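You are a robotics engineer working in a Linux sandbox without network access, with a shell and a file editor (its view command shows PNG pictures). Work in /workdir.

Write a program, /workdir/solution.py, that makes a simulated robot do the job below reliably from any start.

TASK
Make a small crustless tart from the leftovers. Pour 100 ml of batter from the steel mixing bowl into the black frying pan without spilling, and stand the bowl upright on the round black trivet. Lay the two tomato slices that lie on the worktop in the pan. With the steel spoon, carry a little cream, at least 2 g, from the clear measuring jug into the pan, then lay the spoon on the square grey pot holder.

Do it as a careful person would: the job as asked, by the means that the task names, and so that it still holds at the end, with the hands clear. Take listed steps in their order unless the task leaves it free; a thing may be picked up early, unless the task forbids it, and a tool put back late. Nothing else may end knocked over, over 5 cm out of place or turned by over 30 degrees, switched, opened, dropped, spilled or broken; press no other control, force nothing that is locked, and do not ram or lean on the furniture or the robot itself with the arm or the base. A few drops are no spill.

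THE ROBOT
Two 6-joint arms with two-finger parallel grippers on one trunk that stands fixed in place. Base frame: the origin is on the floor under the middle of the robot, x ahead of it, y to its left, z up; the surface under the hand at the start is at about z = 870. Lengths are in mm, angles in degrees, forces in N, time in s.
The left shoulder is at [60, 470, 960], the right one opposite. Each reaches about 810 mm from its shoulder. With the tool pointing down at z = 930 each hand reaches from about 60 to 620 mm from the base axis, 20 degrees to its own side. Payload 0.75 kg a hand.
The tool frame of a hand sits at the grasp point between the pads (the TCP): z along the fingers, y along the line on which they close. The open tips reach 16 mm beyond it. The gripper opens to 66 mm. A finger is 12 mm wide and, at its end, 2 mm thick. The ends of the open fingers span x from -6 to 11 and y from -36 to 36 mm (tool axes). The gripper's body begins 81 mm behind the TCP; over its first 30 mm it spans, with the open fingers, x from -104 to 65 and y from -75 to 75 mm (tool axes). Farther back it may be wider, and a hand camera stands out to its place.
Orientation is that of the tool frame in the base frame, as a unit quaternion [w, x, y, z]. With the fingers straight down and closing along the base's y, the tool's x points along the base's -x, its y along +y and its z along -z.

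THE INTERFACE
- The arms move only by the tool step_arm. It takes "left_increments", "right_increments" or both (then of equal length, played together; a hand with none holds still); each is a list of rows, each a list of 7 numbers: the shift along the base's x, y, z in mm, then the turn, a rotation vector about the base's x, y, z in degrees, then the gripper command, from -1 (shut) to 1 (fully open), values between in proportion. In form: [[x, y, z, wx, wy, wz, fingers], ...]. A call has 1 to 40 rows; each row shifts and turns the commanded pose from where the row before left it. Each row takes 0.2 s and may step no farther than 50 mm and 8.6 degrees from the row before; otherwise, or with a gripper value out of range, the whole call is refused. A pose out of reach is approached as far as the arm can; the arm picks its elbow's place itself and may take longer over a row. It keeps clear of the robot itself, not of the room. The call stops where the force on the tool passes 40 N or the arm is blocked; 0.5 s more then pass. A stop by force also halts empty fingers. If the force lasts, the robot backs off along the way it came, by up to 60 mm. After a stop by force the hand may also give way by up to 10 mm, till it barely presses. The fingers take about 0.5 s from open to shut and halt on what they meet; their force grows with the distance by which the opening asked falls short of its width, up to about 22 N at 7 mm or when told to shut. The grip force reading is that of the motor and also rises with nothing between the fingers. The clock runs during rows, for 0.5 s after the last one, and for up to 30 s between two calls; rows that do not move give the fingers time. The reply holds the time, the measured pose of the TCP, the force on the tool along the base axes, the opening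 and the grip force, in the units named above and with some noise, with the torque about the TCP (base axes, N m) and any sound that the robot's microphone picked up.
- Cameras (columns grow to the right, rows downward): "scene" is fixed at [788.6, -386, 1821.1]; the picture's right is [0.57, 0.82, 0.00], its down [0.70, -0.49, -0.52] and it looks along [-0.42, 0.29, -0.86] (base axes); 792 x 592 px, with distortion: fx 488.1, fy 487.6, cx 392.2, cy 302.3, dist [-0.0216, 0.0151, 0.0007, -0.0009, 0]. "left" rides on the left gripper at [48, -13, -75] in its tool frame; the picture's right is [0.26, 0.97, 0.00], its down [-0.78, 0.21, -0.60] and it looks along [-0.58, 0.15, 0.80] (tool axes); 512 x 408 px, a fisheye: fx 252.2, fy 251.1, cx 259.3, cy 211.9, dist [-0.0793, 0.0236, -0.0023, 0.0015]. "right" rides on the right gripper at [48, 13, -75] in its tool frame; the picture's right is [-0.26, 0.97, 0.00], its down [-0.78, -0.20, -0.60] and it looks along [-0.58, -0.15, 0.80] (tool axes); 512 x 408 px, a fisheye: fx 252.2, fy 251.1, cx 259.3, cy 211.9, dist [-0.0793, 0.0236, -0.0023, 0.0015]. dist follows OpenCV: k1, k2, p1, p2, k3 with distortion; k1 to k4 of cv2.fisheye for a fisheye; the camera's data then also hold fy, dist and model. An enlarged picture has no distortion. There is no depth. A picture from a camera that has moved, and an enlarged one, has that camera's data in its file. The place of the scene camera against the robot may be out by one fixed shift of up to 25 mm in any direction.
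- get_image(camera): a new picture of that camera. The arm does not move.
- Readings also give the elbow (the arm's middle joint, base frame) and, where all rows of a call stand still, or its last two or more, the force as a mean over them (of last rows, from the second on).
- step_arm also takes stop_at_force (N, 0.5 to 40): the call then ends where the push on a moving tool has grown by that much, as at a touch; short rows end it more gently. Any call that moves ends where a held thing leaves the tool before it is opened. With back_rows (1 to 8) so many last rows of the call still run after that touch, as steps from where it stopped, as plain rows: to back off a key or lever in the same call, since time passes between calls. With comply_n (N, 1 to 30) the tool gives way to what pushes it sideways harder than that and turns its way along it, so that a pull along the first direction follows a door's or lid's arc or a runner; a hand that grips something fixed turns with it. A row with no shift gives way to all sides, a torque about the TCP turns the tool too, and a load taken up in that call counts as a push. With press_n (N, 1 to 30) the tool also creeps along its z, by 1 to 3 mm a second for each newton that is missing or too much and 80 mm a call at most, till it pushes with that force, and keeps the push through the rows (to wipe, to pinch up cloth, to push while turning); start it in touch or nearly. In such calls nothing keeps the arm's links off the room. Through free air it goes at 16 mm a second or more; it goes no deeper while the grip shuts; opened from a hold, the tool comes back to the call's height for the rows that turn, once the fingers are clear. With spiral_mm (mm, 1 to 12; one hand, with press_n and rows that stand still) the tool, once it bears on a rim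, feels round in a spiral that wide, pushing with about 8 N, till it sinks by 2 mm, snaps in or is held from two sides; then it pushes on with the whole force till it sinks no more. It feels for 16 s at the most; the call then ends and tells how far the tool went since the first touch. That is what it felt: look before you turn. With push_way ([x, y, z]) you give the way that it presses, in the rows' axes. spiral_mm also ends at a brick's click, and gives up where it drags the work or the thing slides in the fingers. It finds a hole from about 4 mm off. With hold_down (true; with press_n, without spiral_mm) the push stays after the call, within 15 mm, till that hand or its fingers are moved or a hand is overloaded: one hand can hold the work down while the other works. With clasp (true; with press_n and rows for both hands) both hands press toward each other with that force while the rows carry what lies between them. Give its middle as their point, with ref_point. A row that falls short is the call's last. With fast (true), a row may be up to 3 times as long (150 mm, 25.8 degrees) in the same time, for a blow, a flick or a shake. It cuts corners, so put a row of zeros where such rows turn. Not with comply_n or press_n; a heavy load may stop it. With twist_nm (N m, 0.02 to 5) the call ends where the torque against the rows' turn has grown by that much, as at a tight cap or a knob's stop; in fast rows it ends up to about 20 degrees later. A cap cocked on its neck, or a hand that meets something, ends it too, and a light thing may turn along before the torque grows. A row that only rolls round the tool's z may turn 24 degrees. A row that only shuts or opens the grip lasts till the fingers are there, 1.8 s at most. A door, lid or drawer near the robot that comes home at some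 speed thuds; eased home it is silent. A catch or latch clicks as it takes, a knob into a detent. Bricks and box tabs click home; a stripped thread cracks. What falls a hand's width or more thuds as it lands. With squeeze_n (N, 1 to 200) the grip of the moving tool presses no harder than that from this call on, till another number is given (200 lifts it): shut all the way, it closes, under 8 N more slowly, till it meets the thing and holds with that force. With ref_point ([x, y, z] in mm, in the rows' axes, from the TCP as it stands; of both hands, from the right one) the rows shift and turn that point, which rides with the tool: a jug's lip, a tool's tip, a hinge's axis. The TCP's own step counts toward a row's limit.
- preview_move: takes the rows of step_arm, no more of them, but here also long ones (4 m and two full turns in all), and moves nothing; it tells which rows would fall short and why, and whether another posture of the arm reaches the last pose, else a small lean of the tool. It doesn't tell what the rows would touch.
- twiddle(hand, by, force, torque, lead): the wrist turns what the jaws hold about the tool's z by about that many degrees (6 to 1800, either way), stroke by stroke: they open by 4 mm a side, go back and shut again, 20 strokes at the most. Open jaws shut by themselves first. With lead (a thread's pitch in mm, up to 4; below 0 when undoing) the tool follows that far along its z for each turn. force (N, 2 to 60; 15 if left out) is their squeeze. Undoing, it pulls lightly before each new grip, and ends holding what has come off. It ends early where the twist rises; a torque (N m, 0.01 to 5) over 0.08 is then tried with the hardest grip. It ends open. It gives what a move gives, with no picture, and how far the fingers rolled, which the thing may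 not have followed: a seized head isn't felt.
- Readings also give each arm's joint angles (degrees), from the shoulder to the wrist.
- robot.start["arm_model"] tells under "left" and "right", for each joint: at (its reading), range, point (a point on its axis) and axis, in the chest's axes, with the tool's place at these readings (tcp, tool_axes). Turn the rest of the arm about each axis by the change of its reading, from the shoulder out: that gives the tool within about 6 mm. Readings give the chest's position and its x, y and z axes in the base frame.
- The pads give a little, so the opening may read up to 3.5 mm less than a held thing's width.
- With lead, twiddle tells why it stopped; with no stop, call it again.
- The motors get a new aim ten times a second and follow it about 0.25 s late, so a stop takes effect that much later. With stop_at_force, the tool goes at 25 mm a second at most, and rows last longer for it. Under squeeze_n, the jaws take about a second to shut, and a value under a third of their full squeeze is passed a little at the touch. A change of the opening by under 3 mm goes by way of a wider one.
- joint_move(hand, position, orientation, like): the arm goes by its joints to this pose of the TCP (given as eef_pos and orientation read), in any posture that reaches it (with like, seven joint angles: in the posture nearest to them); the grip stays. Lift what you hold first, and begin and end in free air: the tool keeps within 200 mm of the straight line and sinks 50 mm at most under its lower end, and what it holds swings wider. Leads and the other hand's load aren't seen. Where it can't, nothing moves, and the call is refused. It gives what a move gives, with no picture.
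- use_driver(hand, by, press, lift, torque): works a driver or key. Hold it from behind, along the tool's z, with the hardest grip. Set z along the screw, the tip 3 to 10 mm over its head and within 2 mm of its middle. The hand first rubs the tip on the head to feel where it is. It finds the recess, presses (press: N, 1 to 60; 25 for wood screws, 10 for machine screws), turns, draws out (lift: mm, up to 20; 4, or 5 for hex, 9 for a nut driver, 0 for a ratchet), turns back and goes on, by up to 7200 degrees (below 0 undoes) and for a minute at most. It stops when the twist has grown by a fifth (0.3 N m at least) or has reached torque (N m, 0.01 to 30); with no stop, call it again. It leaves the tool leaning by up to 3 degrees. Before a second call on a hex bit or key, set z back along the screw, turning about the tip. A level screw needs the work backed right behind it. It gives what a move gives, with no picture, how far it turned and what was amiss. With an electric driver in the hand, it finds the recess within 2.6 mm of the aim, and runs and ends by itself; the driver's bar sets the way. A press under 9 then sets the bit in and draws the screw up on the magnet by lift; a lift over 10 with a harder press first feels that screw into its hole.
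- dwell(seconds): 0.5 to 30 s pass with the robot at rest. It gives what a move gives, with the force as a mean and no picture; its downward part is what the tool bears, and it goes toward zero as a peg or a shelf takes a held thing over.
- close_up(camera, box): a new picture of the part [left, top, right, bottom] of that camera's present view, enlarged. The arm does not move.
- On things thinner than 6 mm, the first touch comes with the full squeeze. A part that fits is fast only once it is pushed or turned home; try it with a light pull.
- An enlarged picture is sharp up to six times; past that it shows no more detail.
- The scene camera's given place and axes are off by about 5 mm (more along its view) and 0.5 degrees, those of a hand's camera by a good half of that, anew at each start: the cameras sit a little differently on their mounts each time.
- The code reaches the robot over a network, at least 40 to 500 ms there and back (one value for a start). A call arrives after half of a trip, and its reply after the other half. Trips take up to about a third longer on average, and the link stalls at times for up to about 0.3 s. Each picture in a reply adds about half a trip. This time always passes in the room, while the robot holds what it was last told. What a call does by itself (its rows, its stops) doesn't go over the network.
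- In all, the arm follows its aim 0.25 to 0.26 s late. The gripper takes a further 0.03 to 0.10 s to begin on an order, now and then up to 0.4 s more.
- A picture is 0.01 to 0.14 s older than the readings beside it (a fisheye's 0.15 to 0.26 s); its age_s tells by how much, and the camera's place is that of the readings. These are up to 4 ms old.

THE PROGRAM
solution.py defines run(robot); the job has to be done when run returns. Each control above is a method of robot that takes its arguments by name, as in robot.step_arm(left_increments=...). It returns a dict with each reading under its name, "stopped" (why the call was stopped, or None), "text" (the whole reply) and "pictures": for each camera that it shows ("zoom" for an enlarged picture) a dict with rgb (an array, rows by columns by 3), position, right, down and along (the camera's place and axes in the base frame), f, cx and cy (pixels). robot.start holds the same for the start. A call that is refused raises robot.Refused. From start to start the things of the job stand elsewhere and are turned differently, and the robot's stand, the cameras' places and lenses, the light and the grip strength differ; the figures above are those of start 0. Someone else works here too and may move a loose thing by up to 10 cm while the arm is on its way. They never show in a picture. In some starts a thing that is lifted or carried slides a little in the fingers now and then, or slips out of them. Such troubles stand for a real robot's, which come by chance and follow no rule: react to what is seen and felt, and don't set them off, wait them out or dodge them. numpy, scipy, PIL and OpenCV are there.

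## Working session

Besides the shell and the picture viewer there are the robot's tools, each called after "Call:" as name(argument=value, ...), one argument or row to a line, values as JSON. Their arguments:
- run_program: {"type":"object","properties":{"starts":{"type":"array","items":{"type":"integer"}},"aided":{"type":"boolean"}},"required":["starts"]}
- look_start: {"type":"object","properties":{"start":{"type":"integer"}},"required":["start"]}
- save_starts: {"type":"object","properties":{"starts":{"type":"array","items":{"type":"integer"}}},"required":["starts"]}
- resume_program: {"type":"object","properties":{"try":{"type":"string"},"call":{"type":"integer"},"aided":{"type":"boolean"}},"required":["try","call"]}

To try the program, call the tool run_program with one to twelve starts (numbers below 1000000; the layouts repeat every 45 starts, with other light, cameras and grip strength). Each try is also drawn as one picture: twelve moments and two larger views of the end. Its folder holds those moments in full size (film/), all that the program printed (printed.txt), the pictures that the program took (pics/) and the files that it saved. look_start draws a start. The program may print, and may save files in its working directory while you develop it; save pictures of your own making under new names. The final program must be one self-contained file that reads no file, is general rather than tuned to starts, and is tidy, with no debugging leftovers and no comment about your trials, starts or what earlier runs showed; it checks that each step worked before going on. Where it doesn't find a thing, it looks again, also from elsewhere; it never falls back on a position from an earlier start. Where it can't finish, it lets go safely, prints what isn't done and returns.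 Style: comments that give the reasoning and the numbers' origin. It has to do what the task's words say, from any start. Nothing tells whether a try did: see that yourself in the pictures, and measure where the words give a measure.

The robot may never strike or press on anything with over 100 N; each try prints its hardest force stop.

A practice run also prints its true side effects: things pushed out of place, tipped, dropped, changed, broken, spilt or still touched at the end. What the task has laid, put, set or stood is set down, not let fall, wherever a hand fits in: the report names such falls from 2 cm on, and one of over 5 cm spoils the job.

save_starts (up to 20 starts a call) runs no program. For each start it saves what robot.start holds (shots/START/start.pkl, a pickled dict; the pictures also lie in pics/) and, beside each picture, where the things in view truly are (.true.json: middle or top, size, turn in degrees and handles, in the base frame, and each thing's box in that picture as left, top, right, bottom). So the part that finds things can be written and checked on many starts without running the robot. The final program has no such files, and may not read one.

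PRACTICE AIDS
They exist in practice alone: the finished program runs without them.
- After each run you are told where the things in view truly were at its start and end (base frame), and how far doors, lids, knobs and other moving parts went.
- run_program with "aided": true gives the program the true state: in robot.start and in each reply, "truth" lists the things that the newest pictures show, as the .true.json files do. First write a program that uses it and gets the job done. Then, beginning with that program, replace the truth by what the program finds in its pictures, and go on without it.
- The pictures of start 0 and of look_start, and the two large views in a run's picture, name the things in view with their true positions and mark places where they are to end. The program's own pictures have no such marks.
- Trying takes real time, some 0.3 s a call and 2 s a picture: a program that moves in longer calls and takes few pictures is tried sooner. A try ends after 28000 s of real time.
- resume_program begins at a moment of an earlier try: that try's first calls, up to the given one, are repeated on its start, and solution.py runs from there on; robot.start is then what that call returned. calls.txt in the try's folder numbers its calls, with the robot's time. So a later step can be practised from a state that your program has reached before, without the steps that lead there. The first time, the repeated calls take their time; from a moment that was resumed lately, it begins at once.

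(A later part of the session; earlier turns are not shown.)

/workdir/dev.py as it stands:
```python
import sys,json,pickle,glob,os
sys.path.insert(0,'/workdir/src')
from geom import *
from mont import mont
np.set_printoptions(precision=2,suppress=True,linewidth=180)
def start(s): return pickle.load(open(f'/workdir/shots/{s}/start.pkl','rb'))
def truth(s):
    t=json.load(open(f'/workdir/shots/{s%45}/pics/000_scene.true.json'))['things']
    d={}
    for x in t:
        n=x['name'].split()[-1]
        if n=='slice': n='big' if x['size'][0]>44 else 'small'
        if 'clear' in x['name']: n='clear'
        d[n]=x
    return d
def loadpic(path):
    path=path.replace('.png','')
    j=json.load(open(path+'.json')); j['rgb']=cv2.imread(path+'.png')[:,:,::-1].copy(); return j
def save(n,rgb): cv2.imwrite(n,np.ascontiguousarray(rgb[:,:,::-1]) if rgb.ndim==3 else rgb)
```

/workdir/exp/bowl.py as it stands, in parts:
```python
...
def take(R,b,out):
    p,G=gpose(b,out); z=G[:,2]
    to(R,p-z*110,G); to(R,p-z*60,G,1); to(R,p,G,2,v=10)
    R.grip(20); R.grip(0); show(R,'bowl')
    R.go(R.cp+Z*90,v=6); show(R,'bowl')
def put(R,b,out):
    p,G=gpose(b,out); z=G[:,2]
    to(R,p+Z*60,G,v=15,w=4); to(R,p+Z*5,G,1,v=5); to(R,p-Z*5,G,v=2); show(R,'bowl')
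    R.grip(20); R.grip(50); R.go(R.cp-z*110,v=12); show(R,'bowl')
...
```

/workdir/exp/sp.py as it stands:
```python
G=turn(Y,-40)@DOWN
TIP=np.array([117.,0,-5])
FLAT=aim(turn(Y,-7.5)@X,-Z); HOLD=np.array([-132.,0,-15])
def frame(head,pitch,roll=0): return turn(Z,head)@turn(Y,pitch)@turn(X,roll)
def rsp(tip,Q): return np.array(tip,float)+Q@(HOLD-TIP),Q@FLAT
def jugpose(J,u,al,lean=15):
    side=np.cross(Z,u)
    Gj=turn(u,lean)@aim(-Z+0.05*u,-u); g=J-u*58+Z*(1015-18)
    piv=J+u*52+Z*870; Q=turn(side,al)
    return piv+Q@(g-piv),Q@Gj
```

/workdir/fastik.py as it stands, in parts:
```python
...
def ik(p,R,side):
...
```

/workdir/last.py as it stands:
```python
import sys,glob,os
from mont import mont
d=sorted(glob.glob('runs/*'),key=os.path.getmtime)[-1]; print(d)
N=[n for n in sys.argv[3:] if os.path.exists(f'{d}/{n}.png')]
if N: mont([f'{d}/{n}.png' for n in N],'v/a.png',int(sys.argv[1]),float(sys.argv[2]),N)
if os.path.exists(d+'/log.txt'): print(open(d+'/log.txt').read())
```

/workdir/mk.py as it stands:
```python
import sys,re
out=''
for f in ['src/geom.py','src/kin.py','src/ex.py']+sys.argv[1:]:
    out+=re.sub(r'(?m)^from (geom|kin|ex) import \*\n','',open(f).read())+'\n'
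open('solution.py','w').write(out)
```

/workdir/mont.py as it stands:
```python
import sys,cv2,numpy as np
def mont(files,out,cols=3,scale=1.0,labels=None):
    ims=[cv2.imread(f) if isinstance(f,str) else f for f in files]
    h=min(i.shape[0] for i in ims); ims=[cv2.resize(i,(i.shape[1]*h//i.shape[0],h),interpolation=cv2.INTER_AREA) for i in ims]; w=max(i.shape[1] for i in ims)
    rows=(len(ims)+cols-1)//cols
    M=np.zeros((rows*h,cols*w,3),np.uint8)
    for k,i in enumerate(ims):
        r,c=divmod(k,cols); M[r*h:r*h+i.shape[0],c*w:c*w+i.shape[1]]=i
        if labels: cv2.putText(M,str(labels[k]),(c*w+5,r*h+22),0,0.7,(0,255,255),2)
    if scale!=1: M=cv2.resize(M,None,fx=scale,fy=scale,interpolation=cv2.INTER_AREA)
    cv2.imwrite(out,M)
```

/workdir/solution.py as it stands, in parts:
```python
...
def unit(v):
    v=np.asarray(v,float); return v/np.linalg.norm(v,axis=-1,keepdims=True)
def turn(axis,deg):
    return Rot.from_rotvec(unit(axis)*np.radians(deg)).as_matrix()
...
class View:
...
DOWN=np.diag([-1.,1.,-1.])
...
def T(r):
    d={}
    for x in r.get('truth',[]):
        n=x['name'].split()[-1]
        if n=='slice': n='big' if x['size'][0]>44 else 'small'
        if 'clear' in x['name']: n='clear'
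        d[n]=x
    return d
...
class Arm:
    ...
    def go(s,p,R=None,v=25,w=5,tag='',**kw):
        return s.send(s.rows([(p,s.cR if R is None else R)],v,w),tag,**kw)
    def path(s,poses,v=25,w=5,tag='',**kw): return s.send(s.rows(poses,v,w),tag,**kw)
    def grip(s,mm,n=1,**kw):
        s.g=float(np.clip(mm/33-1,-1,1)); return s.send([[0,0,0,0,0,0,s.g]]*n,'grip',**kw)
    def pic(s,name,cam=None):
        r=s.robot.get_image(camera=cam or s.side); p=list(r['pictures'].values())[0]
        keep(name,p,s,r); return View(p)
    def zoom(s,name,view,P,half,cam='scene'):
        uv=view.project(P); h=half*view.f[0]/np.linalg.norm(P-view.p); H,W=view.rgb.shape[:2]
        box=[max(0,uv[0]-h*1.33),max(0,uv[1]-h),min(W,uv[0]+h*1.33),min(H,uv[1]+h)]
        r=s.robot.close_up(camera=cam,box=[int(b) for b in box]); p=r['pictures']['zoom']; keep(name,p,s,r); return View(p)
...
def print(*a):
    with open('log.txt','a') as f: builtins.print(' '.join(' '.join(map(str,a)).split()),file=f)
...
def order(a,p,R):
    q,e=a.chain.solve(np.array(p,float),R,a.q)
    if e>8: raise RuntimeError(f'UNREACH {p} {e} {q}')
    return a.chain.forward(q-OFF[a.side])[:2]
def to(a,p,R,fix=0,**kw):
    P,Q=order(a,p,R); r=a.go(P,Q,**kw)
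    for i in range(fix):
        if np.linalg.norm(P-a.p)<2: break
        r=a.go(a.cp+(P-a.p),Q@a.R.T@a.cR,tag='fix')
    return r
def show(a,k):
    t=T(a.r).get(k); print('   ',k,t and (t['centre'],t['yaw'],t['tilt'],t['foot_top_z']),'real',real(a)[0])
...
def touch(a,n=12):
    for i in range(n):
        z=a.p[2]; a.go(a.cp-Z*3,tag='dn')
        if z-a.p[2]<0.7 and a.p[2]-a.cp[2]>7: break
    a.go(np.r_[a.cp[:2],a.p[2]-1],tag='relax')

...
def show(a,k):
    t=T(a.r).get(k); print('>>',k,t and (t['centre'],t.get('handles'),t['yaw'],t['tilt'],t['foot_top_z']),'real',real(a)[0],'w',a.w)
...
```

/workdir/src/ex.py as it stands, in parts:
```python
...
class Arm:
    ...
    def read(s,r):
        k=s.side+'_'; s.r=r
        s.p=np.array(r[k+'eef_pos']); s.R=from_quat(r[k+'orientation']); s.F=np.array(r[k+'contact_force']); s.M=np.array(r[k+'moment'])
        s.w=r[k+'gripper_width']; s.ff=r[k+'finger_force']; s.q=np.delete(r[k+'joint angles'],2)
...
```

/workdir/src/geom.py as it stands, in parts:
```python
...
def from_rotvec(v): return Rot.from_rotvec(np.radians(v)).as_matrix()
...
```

```bash
cd /workdir && cat exp/bowl.py; echo ----; cat exp/e9.py; echo ----; cat exp/head2.py; echo ---; cat exp/e12.py; echo ---; sed -n '/^def run/,$p' runs/025_start30/solution.py; echo ---;  sed -n '/^def run/,$p' runs/024_start30/solution.py; echo; sed -n '/^def run/,$p' runs/009_start30/solution.py; python3 -c "
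from dev import *
for k,v in truth(30).items(): print(k,v)"
```

```text
lean=np.radians(17); DEPTH=30
def gpose(base,out,Tt=np.eye(3)):
    z=-Z*np.cos(lean)-out*np.sin(lean); return base+Tt@(Z*105+out*104+z*DEPTH),Tt@aim(z,-out)
def take(R,b,out):
    p,G=gpose(b,out); z=G[:,2]
    to(R,p-z*110,G); to(R,p-z*60,G,1); to(R,p,G,2,v=10)
    R.grip(20); R.grip(0); show(R,'bowl')
    R.go(R.cp+Z*90,v=6); show(R,'bowl')
def put(R,b,out):
    p,G=gpose(b,out); z=G[:,2]
    to(R,p+Z*60,G,v=15,w=4); to(R,p+Z*5,G,1,v=5); to(R,p-Z*5,G,v=2); show(R,'bowl')
    R.grip(20); R.grip(50); R.go(R.cp-z*110,v=12); show(R,'bowl')
def weigh(R,name,sc):
    s=np.array([415,-630,888.]); put(R,s,unit([-1,.2,0]))
    to(R,[330,-600,1080],turn(Y,15)@DOWN); R.grip(66,2); v=R.pic(name+'v'); R.zoom(name,v,np.array([294,-630,888.]),50,'right')
    R.zoom(name+'s',sc,s+Z*80,125)
    take(R,np.r_[T(R.r)['bowl']['centre'][:2],888],unit([-1,.2,0]))
def pourpose(pan,th):
    rad=unit(pan-[60,-470,0]); d=turn(Z,-80)@-rad; out=turn(Z,90)@d
    Tt=turn(np.cross(Z,d),th); lip=pan-d*20+Z*(975+100*max(0,1-(th/70)**1.5))
    return gpose(lip-Tt@(d*104+Z*105),out,Tt)
----
def show(a,k):
    t=T(a.r).get(k); print('>>',k,t and (t['centre'],t.get('handles'),t['yaw'],t['tilt'],t['foot_top_z']),'real',real(a)[0],'w',a.w)
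G=turn(Y,-40)@DOWN
TIP=np.array([117.,0,-5])
def sp(tip,th):
    Q=turn(Y,th); return np.array(tip,float)-Q@TIP,Q@G
def run(robot):
    L,R=Arm(robot,'left'),Arm(robot,'right')
    sc=L.pic('sc','scene'); J=np.array([440,231,0.])
    to(L,*sp(J+[40,0,1080],0),v=15)
    for k,(v,w,kw) in enumerate(((45,8.5,{}),(100,17,dict(fast=True)),(8,3,{}))):
        to(L,*sp(J+[36,0,1010],50),fix=1,v=12,w=5)
        j=T(L.r).get('jug'); J=np.r_[j['centre'][:2],0]+[0,15,0] if j else J
        to(L,*sp(J+[38,0,950],54),v=8)
        to(L,*sp(J+[38,0,895],56),v=8); show(L,'spoon'); show(L,'jug')
        L.zoom(f'a{k}',sc,J+Z*950,100)
        P=[order(L,*sp(J+[x,0,h],a)) for x,h,a in ((42,910,50),(46,925,43))]; L.path(P,v=8,w=4); show(L,'spoon'); show(L,'jug')
        L.zoom(f'b{k}',sc,J+Z*950,100)
        steps=((48,948,34.6),(49,968,26.2),(49,987,17.8),(49,1005,9.4),(46,1026,1),(44,1045,-3))
        if kw: steps=steps[1::2]
        P=[order(L,*sp(J+[x,0,h+5],a)) for x,h,a in steps]
        L.path(P,v=v,w=w,**kw); show(L,'spoon'); show(L,'jug')
        L.zoom(f'c{k}',sc,J+Z*1040,70)
----
def show(a,k):
    t=T(a.r).get(k); print('>>',k,t and (t['centre'],t.get('handles'),t['yaw'],t['tilt'],t['foot_top_z']),'real',real(a)[0],'w',a.w)
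def run(robot):
    L,R=Arm(robot,'left'),Arm(robot,'right')
    R.cp=R.p-[-1.3,0,-5.4]; R.cR=from_rotvec([2.8,-.4,0])@R.R; L.cp=L.p-[-.4,1.1,2.8]; L.cR=from_rotvec([1.3,-2.4,-.5])@L.R
    sc=L.pic('sc','scene'); J=np.array([440,231,0.]); u=unit([-1,-1,0])
    W=lambda *w:[order(R,*rsp(J+u*d+Z*z,frame(45,p))) for d,z,p in w]
    L.path([order(L,*jugpose(J,u,a)) for a in range(35,-1,-5)],v=6,w=2); L.go(L.cp-Z*10,v=3)
    L.grip(12); L.grip(40); L.go(L.cp-L.R[:,2]*90,v=10); show(L,'jug'); j=T(L.r)['jug']; J=np.r_[j['centre'][:2],0]+[0,15,0]
    L.go(L.cp+[-50,170,0])
---
def show(a,k):
    t=T(a.r).get(k); print('>>',k,t and (t['centre'],t.get('handles'),t['yaw'],t['tilt'],t['foot_top_z']),'real',real(a)[0],'w',a.w)
def run(robot):
    L,R=Arm(robot,'left'),Arm(robot,'right')
    R.cp=R.p-[-1.3,0,-5.4]; R.cR=from_rotvec([2.8,-.4,0])@R.R; L.cp=L.p-[-.4,1.1,2.8]; L.cR=from_rotvec([1.3,-2.4,-.5])@L.R
    sc=L.pic('sc','scene'); J=np.array([440,231,0.]); u=unit([-1,-1,0])
    W=lambda *w:[order(R,*rsp(J+u*d+Z*z,frame(45,p))) for d,z,p in w]
    L.path([order(L,*jugpose(J,u,a)) for a in range(35,-1,-5)],v=6,w=2); L.go(L.cp-Z*10,v=3)
    L.grip(12); L.grip(40); L.go(L.cp-L.R[:,2]*90,v=10); show(L,'jug'); j=T(L.r)['jug']; J=np.r_[j['centre'][:2],0]+[0,15,0]
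    L.go(L.cp+[-50,170,0])
    R.path(W((150,1060,10),(-25,1040,50),(-30,990,52),(-30,940,54),(-30,890,56)),v=10,w=4); show(R,'spoon'); show(R,'jug'); robot.dwell(seconds=1); R.zoom('a6',sc,J+Z*950,100)
    R.path(W((-36,920,47),(-38,940,41),(-38,970,31),(-38,1000,18),(-35,1040,3),(-30,1055,0)),v=10,w=4); show(R,'jug')
    R.path(W((200,1055,0),),v=15)
    R.path(W((200,1012,0),(200,1100,5)),v=20,w=5)
    R.path([order(R,*rsp(t,frame(h,p))) for t,h,p in (([480,-100,1100],10,5),([560,-400,1100],-35,5),([410,-690,1100],-75,5),([410,-690,960],-75,20))],v=30,w=5)
    to(R,*rsp([410,-690,896],frame(-75,27)),fix=1,v=8); show(R,'spoon'); R.zoom('w0',sc,np.array([380,-630,890.]),130)
    R.grip(10); R.grip(25); R.grip(45); R.go(R.cp-R.R[:,2]*50,v=5); R.go(R.cp+Z*150); robot.dwell(seconds=3); show(R,'spoon')
    R.zoom('w1',sc,np.array([380,-630,890.]),130); R.zoom('w2',sc,np.array([294,-630,890.]),50)
---
def run(robot):
    L,R=Arm(robot,'left'),Arm(robot,'right')
    R.cp=R.p-[-1.3,0,-5.4]; R.cR=from_rotvec([2.8,-.4,0])@R.R; L.cp=L.p-[-.4,1.1,2.8]; L.cR=from_rotvec([1.3,-2.4,-.5])@L.R
    sc=L.pic('sc','scene'); J=np.array([440,231,0.]); u=unit([-1,-1,0])
    W=lambda *w:[order(R,*rsp(J+u*d+Z*z,frame(45,p))) for d,z,p in w]
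    R.path(W((190,1020,8),(90,995,14)),v=10); show(R,'spoon'); L.pic('a0')
    R.path(W((20,962,17),(18,930,23)),v=6,w=2); robot.dwell(seconds=2)
    R.path(W((35,988,7)),v=50,w=16.5/5)
    R.path(W((55,1000,2)),v=4,w=2)
    R.path(W((200,1012,0),(200,1100,5)),v=20,w=5)
    R.path([order(R,*rsp(t,frame(h,p))) for t,h,p in (([480,-100,1100],10,5),([560,-400,1100],-35,5),([410,-690,1100],-75,5),([410,-690,960],-75,20))],v=30,w=5)
    to(R,*rsp([410,-690,896],frame(-75,27)),fix=1,v=8); show(R,'spoon'); R.zoom('w0',sc,np.array([380,-630,890.]),130)
    R.grip(10); R.grip(25); R.grip(45); R.go(R.cp-R.R[:,2]*50,v=5); R.go(R.cp+Z*150); robot.dwell(seconds=3); show(R,'spoon')
    R.zoom('w1',sc,np.array([380,-630,890.]),130); R.zoom('w2',sc,np.array([294,-630,890.]),50)

---
def run(robot):
    L,R=Arm(robot,'left'),Arm(robot,'right')
    R.cp=R.p-[-1.3,0,-5.4]; R.cR=from_rotvec([2.8,-.4,0])@R.R; L.cp=L.p-[-.4,1.1,2.8]; L.cR=from_rotvec([1.3,-2.4,-.5])@L.R
    sc=L.pic('sc','scene'); J=np.array([440,231,0.]); u=unit([-1,-1,0])
    W=lambda *w:[order(R,*rsp(J+u*d+Z*z,frame(45,p))) for d,z,p in w]
    R.path(W((190,1020,8),(90,995,14)),v=10); show(R,'spoon'); L.pic('a0')
    R.path(W((200,1012,0),(200,1100,5)),v=20,w=5)
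    R.path([order(R,*rsp(t,frame(h,p))) for t,h,p in (([480,-100,1100],10,5),([560,-400,1100],-35,5),([410,-690,1100],-75,5),([410,-690,960],-75,20))],v=30,w=5)
    to(R,*rsp([410,-690,896],frame(-75,27)),fix=1,v=8); show(R,'spoon'); R.zoom('w0',sc,np.array([380,-630,890.]),130)
    R.grip(10); R.grip(25); R.grip(45); R.go(R.cp-R.R[:,2]*50,v=5); R.go(R.cp+Z*150); robot.dwell(seconds=3); show(R,'spoon')
    R.zoom('w1',sc,np.array([380,-630,890.]),130); R.zoom('w2',sc,np.array([294,-630,890.]),50)


def run(robot):
    L,R=Arm(robot,'left'),Arm(robot,'right')
    t=T(robot.start); b=np.r_[t['bowl']['centre'][:2],870]; sc=View(robot.start['pictures']['scene'])
    pan=np.r_[t['pan']['centre'][:2],0]-X*88
    R.zoom('s0',sc,b+Z*80,130)
    L.go([300,300,1130],DOWN)
    take(R,b,unit([-1,-1,0]))
    weigh(R,'w0',sc)
    for k,(th,hold) in enumerate(((58,10),(60,10),(62,10),(64,10),(66,10),(70,10),(95,20)),1):
        R.go(R.cp+Z*30)
        to(R,*pourpose(pan,0),v=15,w=4)
        R.path([order(R,*pourpose(pan,a)) for a in np.linspace(0,50,8)[1:]],w=4)
        R.path([order(R,*pourpose(pan,a)) for a in np.linspace(50,th,6)[1:]],w=1,tag=th)
        R.read(robot.dwell(seconds=hold)); show(R,'bowl'); print('q',R.q)
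        R.path([order(R,*pourpose(pan,a)) for a in np.linspace(th,0,10)[1:]],w=4); R.grip(0,5); show(R,'bowl')
        R.zoom(f'h{k}',sc,np.array(T(R.r)['bowl']['centre'])+Z*30,130); R.pic(f'r{k}')
        weigh(R,f'w{k}',sc); R.zoom(f'p{k}',sc,pan+Z*890,150)

bowl {'name': 'steel mixing bowl', 'centre': [338.0, -319.0, 922.0], 'size': [220.0, 217.0, 105.0], 'yaw': 76.0, 'tilt': 0, 'foot_top_z': [870.0, 975.0], 'box': [204, 279, 327, 389]}
pan {'name': 'frying pan', 'centre': [578.0, -30.0, 913.0], 'size': [456.0, 280.0, 86.0], 'yaw': 0.0, 'tilt': 0, 'foot_top_z': [870.0, 956.0], 'handles': [[737.0, -30.0, 934.0]], 'box': [371, 282, 555, 495]}
trivet {'name': 'trivet', 'centre': [600.0, -290.0, 879.0], 'size': [180.0, 180.0, 18.0], 'yaw': -90.0, 'tilt': 0, 'foot_top_z': [870.0, 888.0], 'box': [294, 414, 399, 520]}
big {'name': 'tomato slice', 'centre': [269.0, -51.0, 873.0], 'size': [48.0, 48.0, 5.0], 'yaw': -28.0, 'tilt': 0, 'foot_top_z': [870.0, 875.0], 'box': [370, 267, 392, 287]}
small {'name': 'tomato slice', 'centre': [273.0, 80.0, 873.0], 'size': [40.0, 40.0, 5.0], 'yaw': 45.0, 'tilt': 0, 'foot_top_z': [870.0, 875.0], 'box': [425, 247, 444, 263]}
spoon {'name': 'steel spoon', 'centre': [344.0, 146.0, 881.0], 'size': [268.0, 57.0, 21.0], 'yaw': -1.0, 'tilt': 17, 'foot_top_z': [862.0, 901.0], 'handles': [[307.0, 147.0, 881.0]], 'box': [445, 223, 517, 312]}
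jug {'name': 'measuring jug', 'centre': [440.0, 216.0, 942.0], 'size': [173.0, 120.0, 145.0], 'yaw': -90.0, 'tilt': 0, 'foot_top_z': [870.0, 1015.0], 'handles': [[440.0, 135.0, 950.0]], 'box': [498, 219, 584, 304]}
holder {'name': 'pot holder', 'centre': [370.0, 448.0, 876.0], 'size': [162.0, 171.0, 12.0], 'yaw': -41.0, 'tilt': 0, 'foot_top_z': [870.0, 882.0], 'box': [552, 193, 633, 256]}
```

```bash
cd /workdir
cat > exp/e13.py <<'E'
def sp(tip,th):
    Q=turn(Y,th); return np.array(tip,float)-Q@TIP,Q@G
H=np.array([370,60,1040.]); QH=frame(10,8)
def pickspoon(L,t):
    z=G[:,2]; L.g=-0.1
    s=t['spoon']; tip=np.array([s['centre'][0]+25+4,s['centre'][1]+2,870.])
    to(L,tip-z*16+Z*100-X*50,G,v=35,w=8)
    to(L,tip-z*16+Z*45,G,v=8); to(L,tip-z*16+Z*20,G,v=5)
    e=order(L,tip-z*16,G)[0]-L.p; L.go(L.cp+[e[0],e[1],-18],v=4); touch(L)
    L.grip(0); show(L,'spoon')
    for d,v in ((-Z*2,4),(-X*30,6),(-X*30,6),(-X*50,10),(Z*50,10),(Z*50,10),(Z*110,15)):
        L.go(L.cp+d,v=v)
    show(L,'spoon')
def give(L,R):
    Q=QH; ax=(Q@FLAT)[:,2]
    to(L,H+Z*20,Q@G,v=15); to(L,H,Q@G,1); show(L,'spoon')
    to(R,H+Q@HOLD-ax*50,Q@FLAT,2)
    R.go(R.cp+ax*50,v=8); e=order(R,H+Q@HOLD,Q@FLAT)[0]-R.p; R.go(R.cp+e)
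    R.grip(0); L.grip(40); L.go(L.cp-(Q@G)[:,2]*70); show(R,'spoon')
def back(L,R):
    Q=QH; z=(Q@G)[:,2]
    to(R,H+Q@HOLD,Q@FLAT,1); show(R,'spoon')
    to(L,H-z*40,Q@G,1); L.go(L.cp+z*40,v=8); L.grip(0); R.grip(43); R.go(R.cp-R.R[:,2]*60); R.go(R.cp-Y*120); show(L,'spoon')
WAY=(([480,-100,1100],10,3),([560,-400,1100],-35,3),([425,-650,1100],-65,3))
def deliver(robot,R,sc,name):
    R.path([order(R,*rsp(t,frame(h,p))) for t,h,p in WAY],v=25,w=5)
    R.path([order(R,*rsp([425,-650,z],frame(-65,p))) for z,p in ((1030,10),(980,30),(945,60))],v=12,w=4)
    robot.dwell(seconds=6); show(R,'spoon')
    v=R.pic(name+'v'); R.zoom(name,v,np.array([294,-630,888.]),50,'right'); R.zoom(name+'s',sc,np.array([380,-630,900.]),130)
    R.path([order(R,*rsp(t,frame(h,p))) for t,h,p in WAY[::-1]],v=35,w=8)
def run(robot):
    L,R=Arm(robot,'left'),Arm(robot,'right')
    t=T(robot.start); b=np.r_[t['bowl']['centre'][:2],870]; sc=View(robot.start['pictures']['scene'])
    take(R,b,unit([-1,-1,0])); put(R,np.array([415,-630,888.]),unit([-1,.2,0]))
    to(R,[330,-600,1080],turn(Y,15)@DOWN); R.grip(66,2); v=R.pic('w0v'); R.zoom('w0',v,np.array([294,-630,888.]),50,'right')
    pickspoon(L,t); J=np.array([440,231,0.])
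    R.g=0.3; to(R,[230,-220,1100],turn(Z,45)@DOWN,v=35,w=8)
    to(R,H+QH@HOLD-(QH@FLAT)[:,2]*50-Y*150,QH@FLAT,v=35,w=8)
    for k,(v,w) in enumerate(((20,8),(8,3))):
        to(L,*sp(J+[40,0,1080],0),v=15)
        to(L,*sp(J+[36,0,1010],50),fix=1,v=12,w=5)
        j=T(L.r).get('jug'); J=np.r_[j['centre'][:2],0]+[0,15,0] if j else J
        to(L,*sp(J+[38,0,950],54),v=8)
        to(L,*sp(J+[38,0,895],56),v=8); show(L,'spoon'); show(L,'jug')
        P=[order(L,*sp(J+[x,0,h],a)) for x,h,a in ((42,910,50),(46,925,43))]; L.path(P,v=8,w=4); show(L,'spoon'); show(L,'jug')
        steps=((48,948,34.6),(49,968,26.2),(49,987,17.8),(49,1005,9.4),(46,1026,1),(44,1045,-3))
        L.path([order(L,*sp(J+[x,0,h+5],a)) for x,h,a in steps],v=v,w=w); show(L,'spoon'); show(L,'jug')
        L.zoom(f'c{k}',sc,J+Z*1040,70)
        give(L,R); deliver(robot,R,sc,f'w{k+1}')
        if k==0: back(L,R)
    u=unit([-1,-1,0]); j=T(L.r).get('jug'); J=np.r_[j['centre'][:2],0]+[0,15,0] if j else J
    W=lambda *w:[order(R,*rsp(J+u*d+Z*z,frame(45,p))) for d,z,p in w]
    p,Gj=jugpose(J,u,0); z=Gj[:,2]
    to(L,p-z*90,Gj); to(L,p-z*45,Gj,2); L.go(L.cp+z*45,v=8); L.go(L.cp+order(L,p,Gj)[0]-L.p)
    L.grip(12); L.grip(0); L.path([order(L,*jugpose(J,u,a)) for a in range(5,41,5)],v=6,w=2); show(L,'jug')
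    for k in (3,4):
        to(R,*rsp(J+u*220+Z*1030,frame(45,5)))
        R.path(W((190,1020,8),(90,995,14)),v=10)
        R.path(W((20,962,17),(18,930,23)),v=6,w=2); robot.dwell(seconds=2); show(R,'spoon')
        R.path(W((35,988,7)),v=50 if k==3 else 4,w=16.5/5)
        R.path(W((55,1000,2)),v=4,w=2); R.path(W((200,1012,0),(200,1100,3)),v=20,w=5)
        deliver(robot,R,sc,f'w{k}')
E
python3 mk.py exp/bowl.py exp/sp.py exp/e13.py && python3 -c "
import sys; sys.path.insert(0,'src')
from solution import *
from fastik import ik
for t,h,p in list(WAY)+[([425,-650,z],-65,p) for z,p in ((1030,10),(980,30),(945,60))]: print(ik(*rsp(t,frame(h,p)),'right'))
print(ik(H+QH@HOLD,QH@FLAT,'right'),ik(H,QH@G,'left'))
"
```

```text
(no output)
```

```bash
cd /workdir && cat log.txt; rm log.txt; cat fastik.py
```

```text
(array([ 94.2 , -2.03, 127.61, -97.04, 87.92, 35.94]), np.float64(286.4592815666535))
(array([ 67.9 , 7.9 , 114.7 , -86.83, 103.29, 32.46]), np.float64(230.57951056122965))
(array([ 52.19, -3.15, 128.95, -77.11, 114.55, 37.52]), np.float64(292.4654608614717))
(array([ 51.87, -1.31, 130.41, -70.32, 108.84, 43. ]), np.float64(299.11950324568096))
(array([ 44.01, -14.19, 122.29, -62.37, 99.62, 24.29]), np.float64(262.909299534648))
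(array([ 11.18, -17.52, 97.93, -36.24, 89.36, -16.76]), np.float64(165.2391196709255))
(array([ 92.12, 31.39, 86.39, -93.25, 82.79, 27.95]), np.float64(125.68586431303737)) (array([ 64.34, 23.71, 66.55, -31.05, 81.55, 76.76]), np.float64(69.21494568351761))
from dev import *
from kin import *
def aim(z,ydir):
    z=unit(z); y=unit(ydir-z*(z@ydir)); return np.array([np.cross(y,z),y,z]).T
def ik(p,R,side):
    sg=1 if side=='right' else -1
    w=p-199.7*R[:,2]-[60,-470*sg,960]
    a=np.arctan2(w[1],w[0]); r=np.hypot(w[0],w[1]); d=np.hypot(r,w[2])
    slack=605.9-d; d=min(d,605.8)
    up=np.arctan2(r,w[2])-np.arccos((305.9**2+d*d-300**2)/(2*305.9*d))
    bend=np.pi-np.arccos((305.9**2+300**2-d*d)/(2*305.9*300))
    f=up+bend; rad=np.array([np.cos(a),np.sin(a),0]); s=np.cross(Z,rad)
    fa=rad*np.sin(f)+Z*np.cos(f); dn=np.cross(s,fa)
    z=R[:,2]; q5=np.arccos(np.clip(z@fa,-1,1)); q4=np.arctan2(z@s,z@dn)
    ax=unit(np.cross(fa,z)); q6=np.arctan2(np.cross(ax,R[:,1])@z,ax@R[:,1])
    return np.degrees([sg*a,up,bend,sg*q4,q5,sg*q6])+[0,-11.24,11.24,0,0,0],slack
if __name__=='__main__':
    s=start(0)
    for sd in('left','right'): print(ik(np.array(s[sd+'_eef_pos']),from_quat(s[sd+'_orientation']),sd),s[sd+'_joint angles'])
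    lean=np.radians(14)
    for pan in ((490,-30),(590,-30),(590,20)):
      pan=np.r_[pan,0.]; rad=unit(pan-[60,-470,0])
      print(pan)
      for phi in (90,110,130,180):
        row=[]
        for dl in (-90,-60,-45,-30,-15,0,15,30,45,60,90):
            d=turn(Z,dl)@-rad; out=turn(Z,phi)@d
            z=-Z*np.cos(lean)-out*np.sin(lean); G=aim(z,-out); g=out*104+z*25
            sl=[];Q=[]
            for th in range(0,76,15):
                Tt=turn(np.cross(Z,d),th); lip=pan+Z*(945+100*max(0,1-th/70))
                q,k=ik(lip+Tt@(g-d*104),Tt@G,'right'); sl.append(k);Q.append(q)
            Q=np.array(Q)
            row.append(f'{dl}:{sl[0]:.0f}/{sl[-1]:.0f} q5 {Q[:,4].min():.0f}-{Q[:,4].max():.0f}')
        print(phi,' | '.join(row))
```

Call:
run_program(
  starts=[30],
  aided=true,
)

```text
start 30: the program ran to its end; ended at 290 s after 132 calls; force stops 0; side effects: cream jug tipped; cream jug was pushed out of place; cream jug is still touched; spoon was dropped, not set down; steel spoon was let fall 11 cm into its place; picture: runs/028_start30/film.png
truly, at the start (base frame, mm): steel mixing bowl middle [338.0, -319.0, 922.0], turned 76.0 degrees; frying pan middle [578.0, -30.0, 913.0], turned 0.0 degrees; trivet middle [600.0, -290.0, 879.0], turned -90.0 degrees; tomato slice middle [269.0, -51.0, 873.0], turned -28.0 degrees; tomato slice middle [273.0, 80.0, 873.0], turned 45.0 degrees; steel spoon middle [344.0, 146.0, 881.0], turned -1.0 degrees; measuring jug middle [440.0, 216.0, 942.0], turned -90.0 degrees; pot holder middle [370.0, 448.0, 876.0], turned -41.0 degrees
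truly, at the end (base frame, mm): steel mixing bowl middle [415.0, -640.0, 940.0], turned 20.0 degrees; frying pan middle [578.0, -30.0, 913.0], turned 0.0 degrees; trivet middle [600.0, -290.0, 879.0], turned -90.0 degrees; tomato slice middle [269.0, -51.0, 873.0], turned -28.0 degrees; tomato slice middle [273.0, 80.0, 873.0], turned 45.0 degrees; steel spoon middle [352.0, 42.0, 921.0], turned 1.0 degrees; measuring jug middle [380.0, 178.0, 952.0], turned -79.0 degrees; pot holder middle [370.0, 448.0, 876.0], turned -41.0 degrees
truly, parts that move: kitchen scale tare button slides from 0 (shut) to 2 (open) mm: -0 at the start, -0 to -0 on the way, -0 at the end; top worktop drawer slides from 0 (shut) to 475 (open) mm: 0 at the start, 0 to 0 on the way, 0 at the end; second worktop drawer slides from 0 (shut) to 475 (open) mm: 0 at the start, 0 to 0 on the way, 0 at the end; oven timer dial turns from 0 (shut) to 300 (open) degrees: 0 at the start, 0 to 0 on the way, 0 at the end; right base cupboard door turns from 0 (shut) to 108 (open) degrees: 0 at the start, 0 to 0 on the way, 0 at the end
```

```bash
cd /workdir && python3 last.py 3 0.6 w0 c0 w1 w1s c1 w2 | grep -n -E '>>|grip' | cut -c1-200 | head -70
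```

```text
7:r grip t=9.4 p [ 268.8 -394.3 942.1] err [-3.2 -2.3 7.4] [ 0. -1.2 0.2] F [-0.3 -2. 6.9] w 20.2 0.0 q [ 16. -30. 142. 5. 55. 54.]
8:r grip t=10.5 p [ 268.5 -394.3 941.6] err [-3.5 -2.3 6.9] [-0. -1. 0.1] F [ 0.4 -0.8 3.9] w 10.7 33.0 q [ 16. -30. 142. 5. 55. 54.]
17:r grip t=25.1 p [ 313.3 -616.3 958.8] err [-2.7 -1.5 3.7] [-0.4 -0.3 0.1] F [ 6.4 -0.9 5.2] w 19.7 0.0 q [-32. -18. 130. 3. 54. 64.]
18:r grip t=26.2 p [ 313.1 -616.2 958.7] err [-2.9 -1.4 3.6] [-0.3 -0.3 0.1] F [0.6 0.4 0.8] w 49.8 0.0 q [-32. -18. 130. 3. 54. 64.]
22:r grip t=35.1 p [ 322.7 -611.7 1083.9] err [-3.6 -3.8 2.6] [ 1.2 -0.1 -0.3] F [-9.7 4. -7. ] w 65.8 0.0 q [-22. -2. 89. -10. 108. -24.]
30:l grip t=47.9 p [360.7 144.5 888.5] err [-2.2 3.5 0.7] [ 0.3 -0.3 -1. ] F [-1.1 2.4 -0.6] w 5.3 33.1 q [ 62. 15. 115. -57. 42. 102.]
64:r grip t=95.6 p [ 224.4 49.2 1055.3] err [-3. -4.4 -2.2] [-1.5 1.5 0.4] F [ 0.3 -13.9 1.3] w 0.0 24.0 q [ 94. 33. 85. -98. 85. 28.]
65:l grip t=97.1 p [ 370.1 56.6 1034.8] err [-2.5 2.7 1.1] [ 0. -0.3 -0.5] F [-6.7 15. -7.8] w 40.2 0.0 q [ 65. 24. 67. -32. 81. 78.]
78:l grip t=129.3 p [ 371.2 57.7 1044.8] err [-0.7 -0.1 -7.8] [ 1.1 0.3 -0.5] F [ 5.5 -13.1 4.5] w 0.0 24.8 q [ 64. 24. 66. -32. 81. 78.]
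79:r grip t=130.6 p [ 224.5 50.8 1053.6] err [-2.9 -2.6 -4. ] [-1.4 1.5 0.6] F [ 1.1 -7.1 2. ] w 43.4 0.0 q [ 94. 33. 85. -98. 84. 27.]
104:r grip t=162.5 p [ 225.3 48.2 1057.2] err [-2.6 -4.1 -2.5] [-1.2 1.3 0.4] F [-0.2 -6.7 3.4] w 0.0 23.9 q [ 94. 32. 86. -98. 84. 28.]
105:l grip t=164.1 p [ 369.2 56.9 1037.2] err [-0.3 3.2 3.2] [-0.3 -0.2 -1. ] F [-0.8 -2.2 1.6] w 40.0 0.1 q [ 65. 24. 67. -32. 80. 78.]
117:l grip t=197.0 p [464.3 273.5 991.2] err [0.8 2.9 4.8] [-0.8 0.9 -0.4] F [ 5.5 -1.8 6.6] w 12.0 0.0 q [ 22. 10. 91. 8. 66. -25.]
118:l grip t=198.1 p [463.6 272.3 991. ] err [0.1 1.7 4.6] [-0.8 0.9 -0.4] F [0.3 0.6 1.6] w 3.5 33.2 q [ 23. 10. 91. 8. 66. -25.]
```

View /workdir/v/a.png

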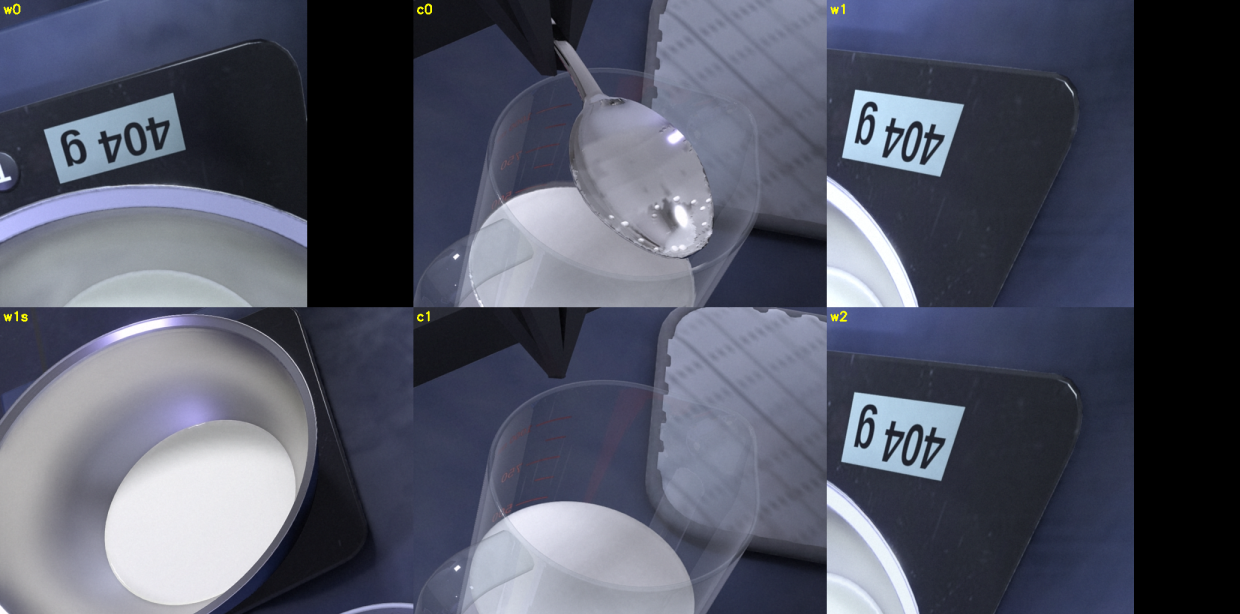

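```bash
cd /workdir && sed -n 28,68p runs/028_start30/log.txt | cut -c1-170; grep -n "" runs/028_start30/calls.txt | sed -n 20,62p | cut -c1-80
```

```text
l relax t=46.8 p [362. 143.9 888.7] err [-0.9 2.9 0.9] [-0. -0.5 -1.3] F [-0.4 2.3 -0.7] w 30.1 0.4 q [ 62. 15. 115. -57. 42. 102.]
l grip t=47.9 p [360.7 144.5 888.5] err [-2.2 3.5 0.7] [ 0.3 -0.3 -1. ] F [-1.1 2.4 -0.6] w 5.3 33.1 q [ 62. 15. 115. -57. 42. 102.]
spoon ([344.0, 149.0, 881.0], -2.0, 3, [868.0, 893.0]) real [362.1 148.5 889.6]
l t=48.8 p [360.7 144.5 888.5] err [-2.2 3.5 2.7] [ 0.1 -0.3 -1. ] F [-2.4 4.8 0.6] w 5.3 33.3 q [ 62. 15. 115. -56. 42. 102.]
l t=50.6 p [336.8 143.9 888.4] err [3.9 2.9 2.6] [ 0.1 -0.6 -0.4] F [ 9. -11.1 1.2] w 5.3 33.4 q [ 66. 14. 118. -57. 45. 106.]
l t=52.3 p [306.8 144.3 888.4] err [3.9 3.3 2.6] [ 0.1 -0.6 -0.5] F [ 8.5 -11.5 0.1] w 5.3 33.2 q [ 70. 12. 120. -57. 47. 110.]
l t=54.2 p [256. 144.1 888.1] err [3.1 3.1 2.3] [ 0.3 -0.7 -0.4] F [ 6.7 -12.2 -0.4] w 5.3 33.0 q [ 79. 10. 123. -55. 52. 115.]
l t=55.9 p [250.8 147.7 927.7] err [-2.1 6.7 -8.1] [ 1.7 -0. -0.5] F [ 0.9 0.9 -11. ] w 5.3 33.3 q [ 79. 5. 121. -49. 57. 106.]
l t=57.7 p [250.8 146. 977. ] err [-2.1 5. -8.8] [ 1.7 -0. -0.5] F [ 1.3 -0.4 -10.5] w 5.3 33.4 q [ 79. 0. 116. -45. 64. 98.]
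l t=60.0 p [ 252.4 140.4 1087.3] err [-0.5 -0.6 -8.5] [ 1.5 -0.1 -0.8] F [ 0.1 -1.6 -9.8] w 5.3 32.8 q [ 79. -4. 99. -40. 80. 83.]
spoon ([235.0, 145.0, 1079.0], -1.0, 4, [1064.0, 1094.0]) real [ 252.6 144. 1087.3]
r t=63.1 p [ 234.6 -234.3 1102.4] err [-2.7 -8.1 3.7] [0.4 1. 0.1] F [-5.2 -9.2 -6.6] w 42.7 0.1 q [ 56. -11. 94. -4. 99. 9.]
r t=66.4 p [ 176.1 -110.3 1061.2] err [-1.3 -3.3 3.7] [-0.4 2. 0.3] F [1.2 2.5 6.1] w 42.7 0.1 q [104. 7. 124. -92. 92. 41.]
l t=69.1 p [ 364.1 227. 1081.8] err [ 0.3 -0.6 -3.4] [ 0.9 0.5 -0.4] F [ 7.9 -13.2 5.3] w 5.3 32.9 q [ 54. -11. 107. -36. 63. 64.]
l t=72.0 p [ 406.3 231.8 1103.8] err [-0.1 2.8 3.2] [-0.4 -0.3 0.1] F [-17.7 11.4 -13.7] w 5.3 33.1 q [ 32. 20. 55. 5. 113. 35.]
l fix t=72.9 p [ 406.6 230.7 1102.1] err [0.2 4.5 4.7] [-0.6 -0.2 0.3] F [-8.3 5.4 -3.1] w 5.3 32.7 q [ 32. 20. 55. 5. 113. 35.]
l t=75.0 p [ 414.7 232.4 1051.5] err [-0.1 3.1 6.4] [-0.6 -0.5 0.1] F [ 2. -1.7 5.3] w 5.3 32.8 q [ 31. 22. 63. 7. 106. 33.]
l t=77.2 p [417.4 231.4 999.2] err [-0.7 1.9 7. ] [-0.8 -0.5 0.3] F [ 2.5 -2.2 5.9] w 5.3 32.9 q [30. 23. 70. 8. 99. 31.]
spoon ([401.0, 233.0, 1011.0], -1.0, 56, [893.0, 1129.0]) real [ 416. 232.9 1001.8]
jug ([440.0, 216.0, 942.0], -90.0, 0, [870.0, 1015.0]) real [ 416. 232.9 1001.8]
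l t=78.7 p [406.8 229.8 998.3] err [ 1.4 0.4 -8.2] [ 0.2 1.7 -0.1] F [ 18. -11.8 4.7] w 5.3 32.6 q [34. 15. 82. 2. 87. 34.]
spoon ([388.0, 232.0, 1007.0], 0.0, 46, [902.0, 1112.0]) real [ 405.3 231.4 1000.3]
jug ([440.0, 216.0, 942.0], -90.0, 0, [870.0, 1015.0]) real [ 405.3 231.4 1000.3]
l t=81.7 p [ 368. 226.8 1044.6] err [ 0.7 -0.5 -4.3] [ 0.5 0.8 -0.5] F [ 9. -11.3 1.2] w 5.1 33.8 q [ 54. -10. 114. -42. 55. 72.]
spoon ([349.0, 231.0, 1043.0], 0.0, 15, [996.0, 1089.0]) real [ 367.6 230.4 1044.6]
jug ([430.0, 218.0, 942.0], -88.0, 0, [870.0, 1015.0]) real [ 367.6 230.4 1044.6]
l t=85.2 p [ 368.3 61.3 1058.9] err [-1.7 4.6 -0.4] [ 0.1 -0.5 -0.7] F [-8.8 19.1 -9.5] w 5.1 33.1 q [ 65. 23. 65. -32. 83. 76.]
l t=86.1 p [ 367.2 59.3 1044.8] err [-2.7 2.7 5.6] [-0.2 -0.4 -0.4] F [ 2.2 -3.5 7.1] w 5.1 33.5 q [ 65. 23. 68. -32. 81. 78.]
l fix t=87.2 p [ 369.3 57.6 1033.8] err [-3.3 3.7 0.1] [ 0.1 -0.2 -0.7] F [-9.9 18.7 -6.2] w 5.1 33.0 q [ 65. 24. 68. -32. 80. 78.]
spoon ([351.0, 57.0, 1036.0], 10.0, 25, [968.0, 1105.0]) real [ 369.4 61. 1034.6]
r t=89.1 p [ 171.7 33.2 1056.6] err [-2.9 -4.8 -0.2] [-1.3 1.1 0.7] F [ 2.4 -14.5 1.2] w 42.7 0.1 q [100. 30. 89. -94. 89. 27.]
r fix t=90.0 p [ 175.1 39.4 1055.4] err [-2.4 -3.4 -1.6] [-1.8 1.4 1. ] F [ 2.9 -14.8 1.8] w 42.7 0.0 q [100. 32. 87. -95. 89. 28.]
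r fix t=91.0 p [ 175.4 38.2 1057.1] err [-1.6 -3.2 -1.4] [-1.4 1.6 0.9] F [ 1.7 -9.5 1.8] w 42.7 0.0 q [100. 32. 87. -95. 90. 28.]
r t=93.1 p [ 222.8 44.4 1056.6] err [-3.4 -5.6 -1.4] [-1.6 1.3 0.4] F [ 0.6 -16.4 1.8] w 42.7 0.2 q [ 94. 32. 86. -98. 85. 28.]
r t=94.0 p [ 224.2 48.5 1055.6] err [-3.2 -5.1 -1.9] [-1.4 1.4 0.3] F [ -1.5 -17.5 1.8] w 42.7 0.0 q [ 94. 33. 85. -98. 85. 28.]
r grip t=95.6 p [ 224.4 49.2 1055.3] err [-3. -4.4 -2.2] [-1.5 1.5 0.4] F [ 0.3 -13.9 1.3] w 0.0 24.0 q [ 94. 33. 85. -98. 85. 28.]
l grip t=97.1 p [ 370.1 56.6 1034.8] err [-2.5 2.7 1.1] [ 0. -0.3 -0.5] F [-6.7 15. -7.8] w 40.2 0.0 q [ 65. 24. 67. -32. 81. 78.]
l t=98.6 p [ 335.8 48.2 1085.2] err [-0.3 0.7 -7.9] [ 0.7 0. -0.5] F [-3.6 11.3 -9.7] w 40.2 0.1 q [ 69. 24. 57. -32. 92. 76.]
spoon ([352.0, 56.0, 1037.0], 10.0, 25, [969.0, 1106.0]) real [ 239.7 38.3 1042.7]
r t=104.3 p [ 326.1 -406.1 1117.5] err [1.5 3.5 0.2] [-0.1 1.9 1.2] F [ 7.3 9.7 -3.1] w 0.0 24.0 q [ 54. -3. 128. -82. 115. 35.]
r t=108.8 p [ 365.2 -536.6 1165.8] err [-5.5 -1.4 1.6] [0.9 0.5 0.5] F [-9.3 -2.8 -9.3] w 0.0 23.7 q [ 12. -18. 97. -40. 91. -18.]
20:20 37.7 s step_arm
21:21 40.5 s step_arm
22:22 42.4 s step_arm
23:23 44.1 s step_arm
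24:24 45.0 s step_arm
25:25 45.9 s step_arm
26:26 46.8 s step_arm
27:27 47.9 s step_arm
28:28 48.8 s step_arm
29:29 50.6 s step_arm
30:30 52.3 s step_arm
31:31 54.2 s step_arm
32:32 55.9 s step_arm
33:33 57.7 s step_arm
34:34 60.0 s step_arm
35:35 63.1 s step_arm
36:36 66.4 s step_arm
37:37 69.1 s step_arm
38:38 72.0 s step_arm
39:39 72.9 s step_arm
40:40 75.0 s step_arm
41:41 77.2 s step_arm
42:42 78.7 s step_arm
43:43 81.7 s step_arm
44:44 81.9 s close_up
45:45 85.2 s step_arm
46:46 86.1 s step_arm
47:47 87.2 s step_arm
48:48 89.1 s step_arm
49:49 90.0 s step_arm
50:50 91.0 s step_arm
51:51 93.1 s step_arm
52:52 94.0 s step_arm
53:53 95.6 s step_arm
54:54 97.1 s step_arm
55:55 98.6 s step_arm
56:56 104.3 s step_arm
57:57 108.8 s step_arm
58:58 115.5 s dwell
59:59 115.7 s get_image
60:60 116.0 s close_up
61:61 116.4 s close_up
62:62 121.1 s step_arm
```

```bash
cd /workdir && python3 - <<'E'
s=open('exp/e13.py').read()
a=s[:s.index('def run')]
a=a.replace("""    to(L,H+Z*20,Q@G,v=15); to(L,H,Q@G,1); show(L,'spoon')
""","""    to(L,H+Z*20,turn(Y,-12)@Q@G,v=15); to(L,H,turn(Y,-12)@Q@G,1); s=T(L.r)['spoon']
    d=np.array(s['centre'])-s['handles'][0]; pitch=np.degrees(np.arctan2(-d[2],np.hypot(d[0],d[1]))); print('pitch',pitch)
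    GL=turn(turn(Z,10)@Y,8+1-pitch)@turn(Y,-12)@Q@G; to(L,H,GL,1); show(L,'spoon'); R.g=-0.1
""").replace("L.go(L.cp-(Q@G)[:,2]*70); show(R,'spoon')","L.go(L.cp-GL[:,2]*30+Z*40); show(R,'spoon')").replace("R.grip(0); L.grip(40)","R.grip(0); assert R.w>1; L.grip(40)")
r=s[s.index('def run'):]
tail=r[r.index("    u=unit([-1,-1,0]); j="):]
open('exp/e14.py','w').write(a+'''def run(robot):
    L,R=Arm(robot,'left'),Arm(robot,'right'); sc=L.pic('sc','scene'); J=np.array([430,233,0.])
    L.cp=L.p-[.7,-.5,-4.3]; R.cp=R.p-[-1.3,-3.3,3.7]; R.cR=from_rotvec([.4,-2,-.3])@R.R; R.g=.3
    give(L,R); deliver(robot,R,sc,'w1')
'''+tail)
E
python3 mk.py exp/bowl.py exp/sp.py exp/e14.py
```

```text
(no output)
```

Call:
resume_program(
  try="028_start30",
  call=43,
  aided=true,
)

```text
start 30: the program ran to its end; ended at 225 s after 58 calls; force stops 0; side effects: cream jug tipped; cream jug was pushed out of place; spoon is still touched; cream jug is still touched; picture: runs/029_start30/film.png
truly, at the start (base frame, mm): steel mixing bowl middle [338.0, -319.0, 922.0], turned 76.0 degrees; frying pan middle [578.0, -30.0, 913.0], turned 0.0 degrees; trivet middle [600.0, -290.0, 879.0], turned -90.0 degrees; tomato slice middle [269.0, -51.0, 873.0], turned -28.0 degrees; tomato slice middle [273.0, 80.0, 873.0], turned 45.0 degrees; steel spoon middle [344.0, 146.0, 881.0], turned -1.0 degrees; measuring jug middle [440.0, 216.0, 942.0], turned -90.0 degrees; pot holder middle [370.0, 448.0, 876.0], turned -41.0 degrees
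truly, at the end (base frame, mm): steel mixing bowl middle [415.0, -640.0, 940.0], turned 20.0 degrees; frying pan middle [578.0, -30.0, 913.0], turned 0.0 degrees; trivet middle [600.0, -290.0, 879.0], turned -90.0 degrees; tomato slice middle [269.0, -51.0, 873.0], turned -28.0 degrees; tomato slice middle [273.0, 80.0, 873.0], turned 45.0 degrees; steel spoon middle [342.0, -135.0, 1100.0], turned 1.0 degrees; measuring jug middle [389.0, 176.0, 951.0], turned -78.0 degrees; pot holder middle [370.0, 448.0, 876.0], turned -41.0 degrees
truly, parts that move: kitchen scale tare button slides from 0 (shut) to 2 (open) mm: -0 at the start, -0 to -0 on the way, -0 at the end; top worktop drawer slides from 0 (shut) to 475 (open) mm: 0 at the start, 0 to 0 on the way, 0 at the end; second worktop drawer slides from 0 (shut) to 475 (open) mm: 0 at the start, 0 to 0 on the way, 0 at the end; oven timer dial turns from 0 (shut) to 300 (open) degrees: 0 at the start, 0 to 0 on the way, 0 at the end; right base cupboard door turns from 0 (shut) to 108 (open) degrees: 0 at the start, 0 to 0 on the way, 0 at the end
```

```bash
cd /workdir && python3 last.py 3 0.7 w1 w3 w4 w1s w3s w4s | grep -E '^(spoon|jug|pitch)' | cut -c1-200 | head -70
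```

```text
pitch 12.363616828670862
spoon ([351.0, 56.0, 1031.0], 9.0, 10, [997.0, 1065.0]) real [ 369.4 59.7 1034.5]
spoon ([352.0, 57.0, 1031.0], 9.0, 7, [1003.0, 1059.0]) real [ 240.6 37.1 1038.7]
spoon ([392.0, -603.0, 1058.0], -68.0, 58, [938.0, 1178.0]) real [ 366.1 -532.4 1156.9]
jug ([391.0, 174.0, 958.0], -78.0, 38, [839.0, 1077.0]) real [ 393.9 198. 1039.2]
spoon ([325.0, 128.0, 978.0], 41.0, 22, [918.0, 1037.0]) real [ 246.7 49.8 1015.7]
spoon ([385.0, -605.0, 1057.0], -76.0, 58, [936.0, 1178.0]) real [ 365.3 -531.6 1155.5]
spoon ([329.0, 123.0, 977.0], 36.0, 22, [917.0, 1037.0]) real [ 245.8 50.4 1015. ]
spoon ([379.0, -605.0, 1056.0], -80.0, 58, [935.0, 1177.0]) real [ 363.4 -530.2 1153.9]
```

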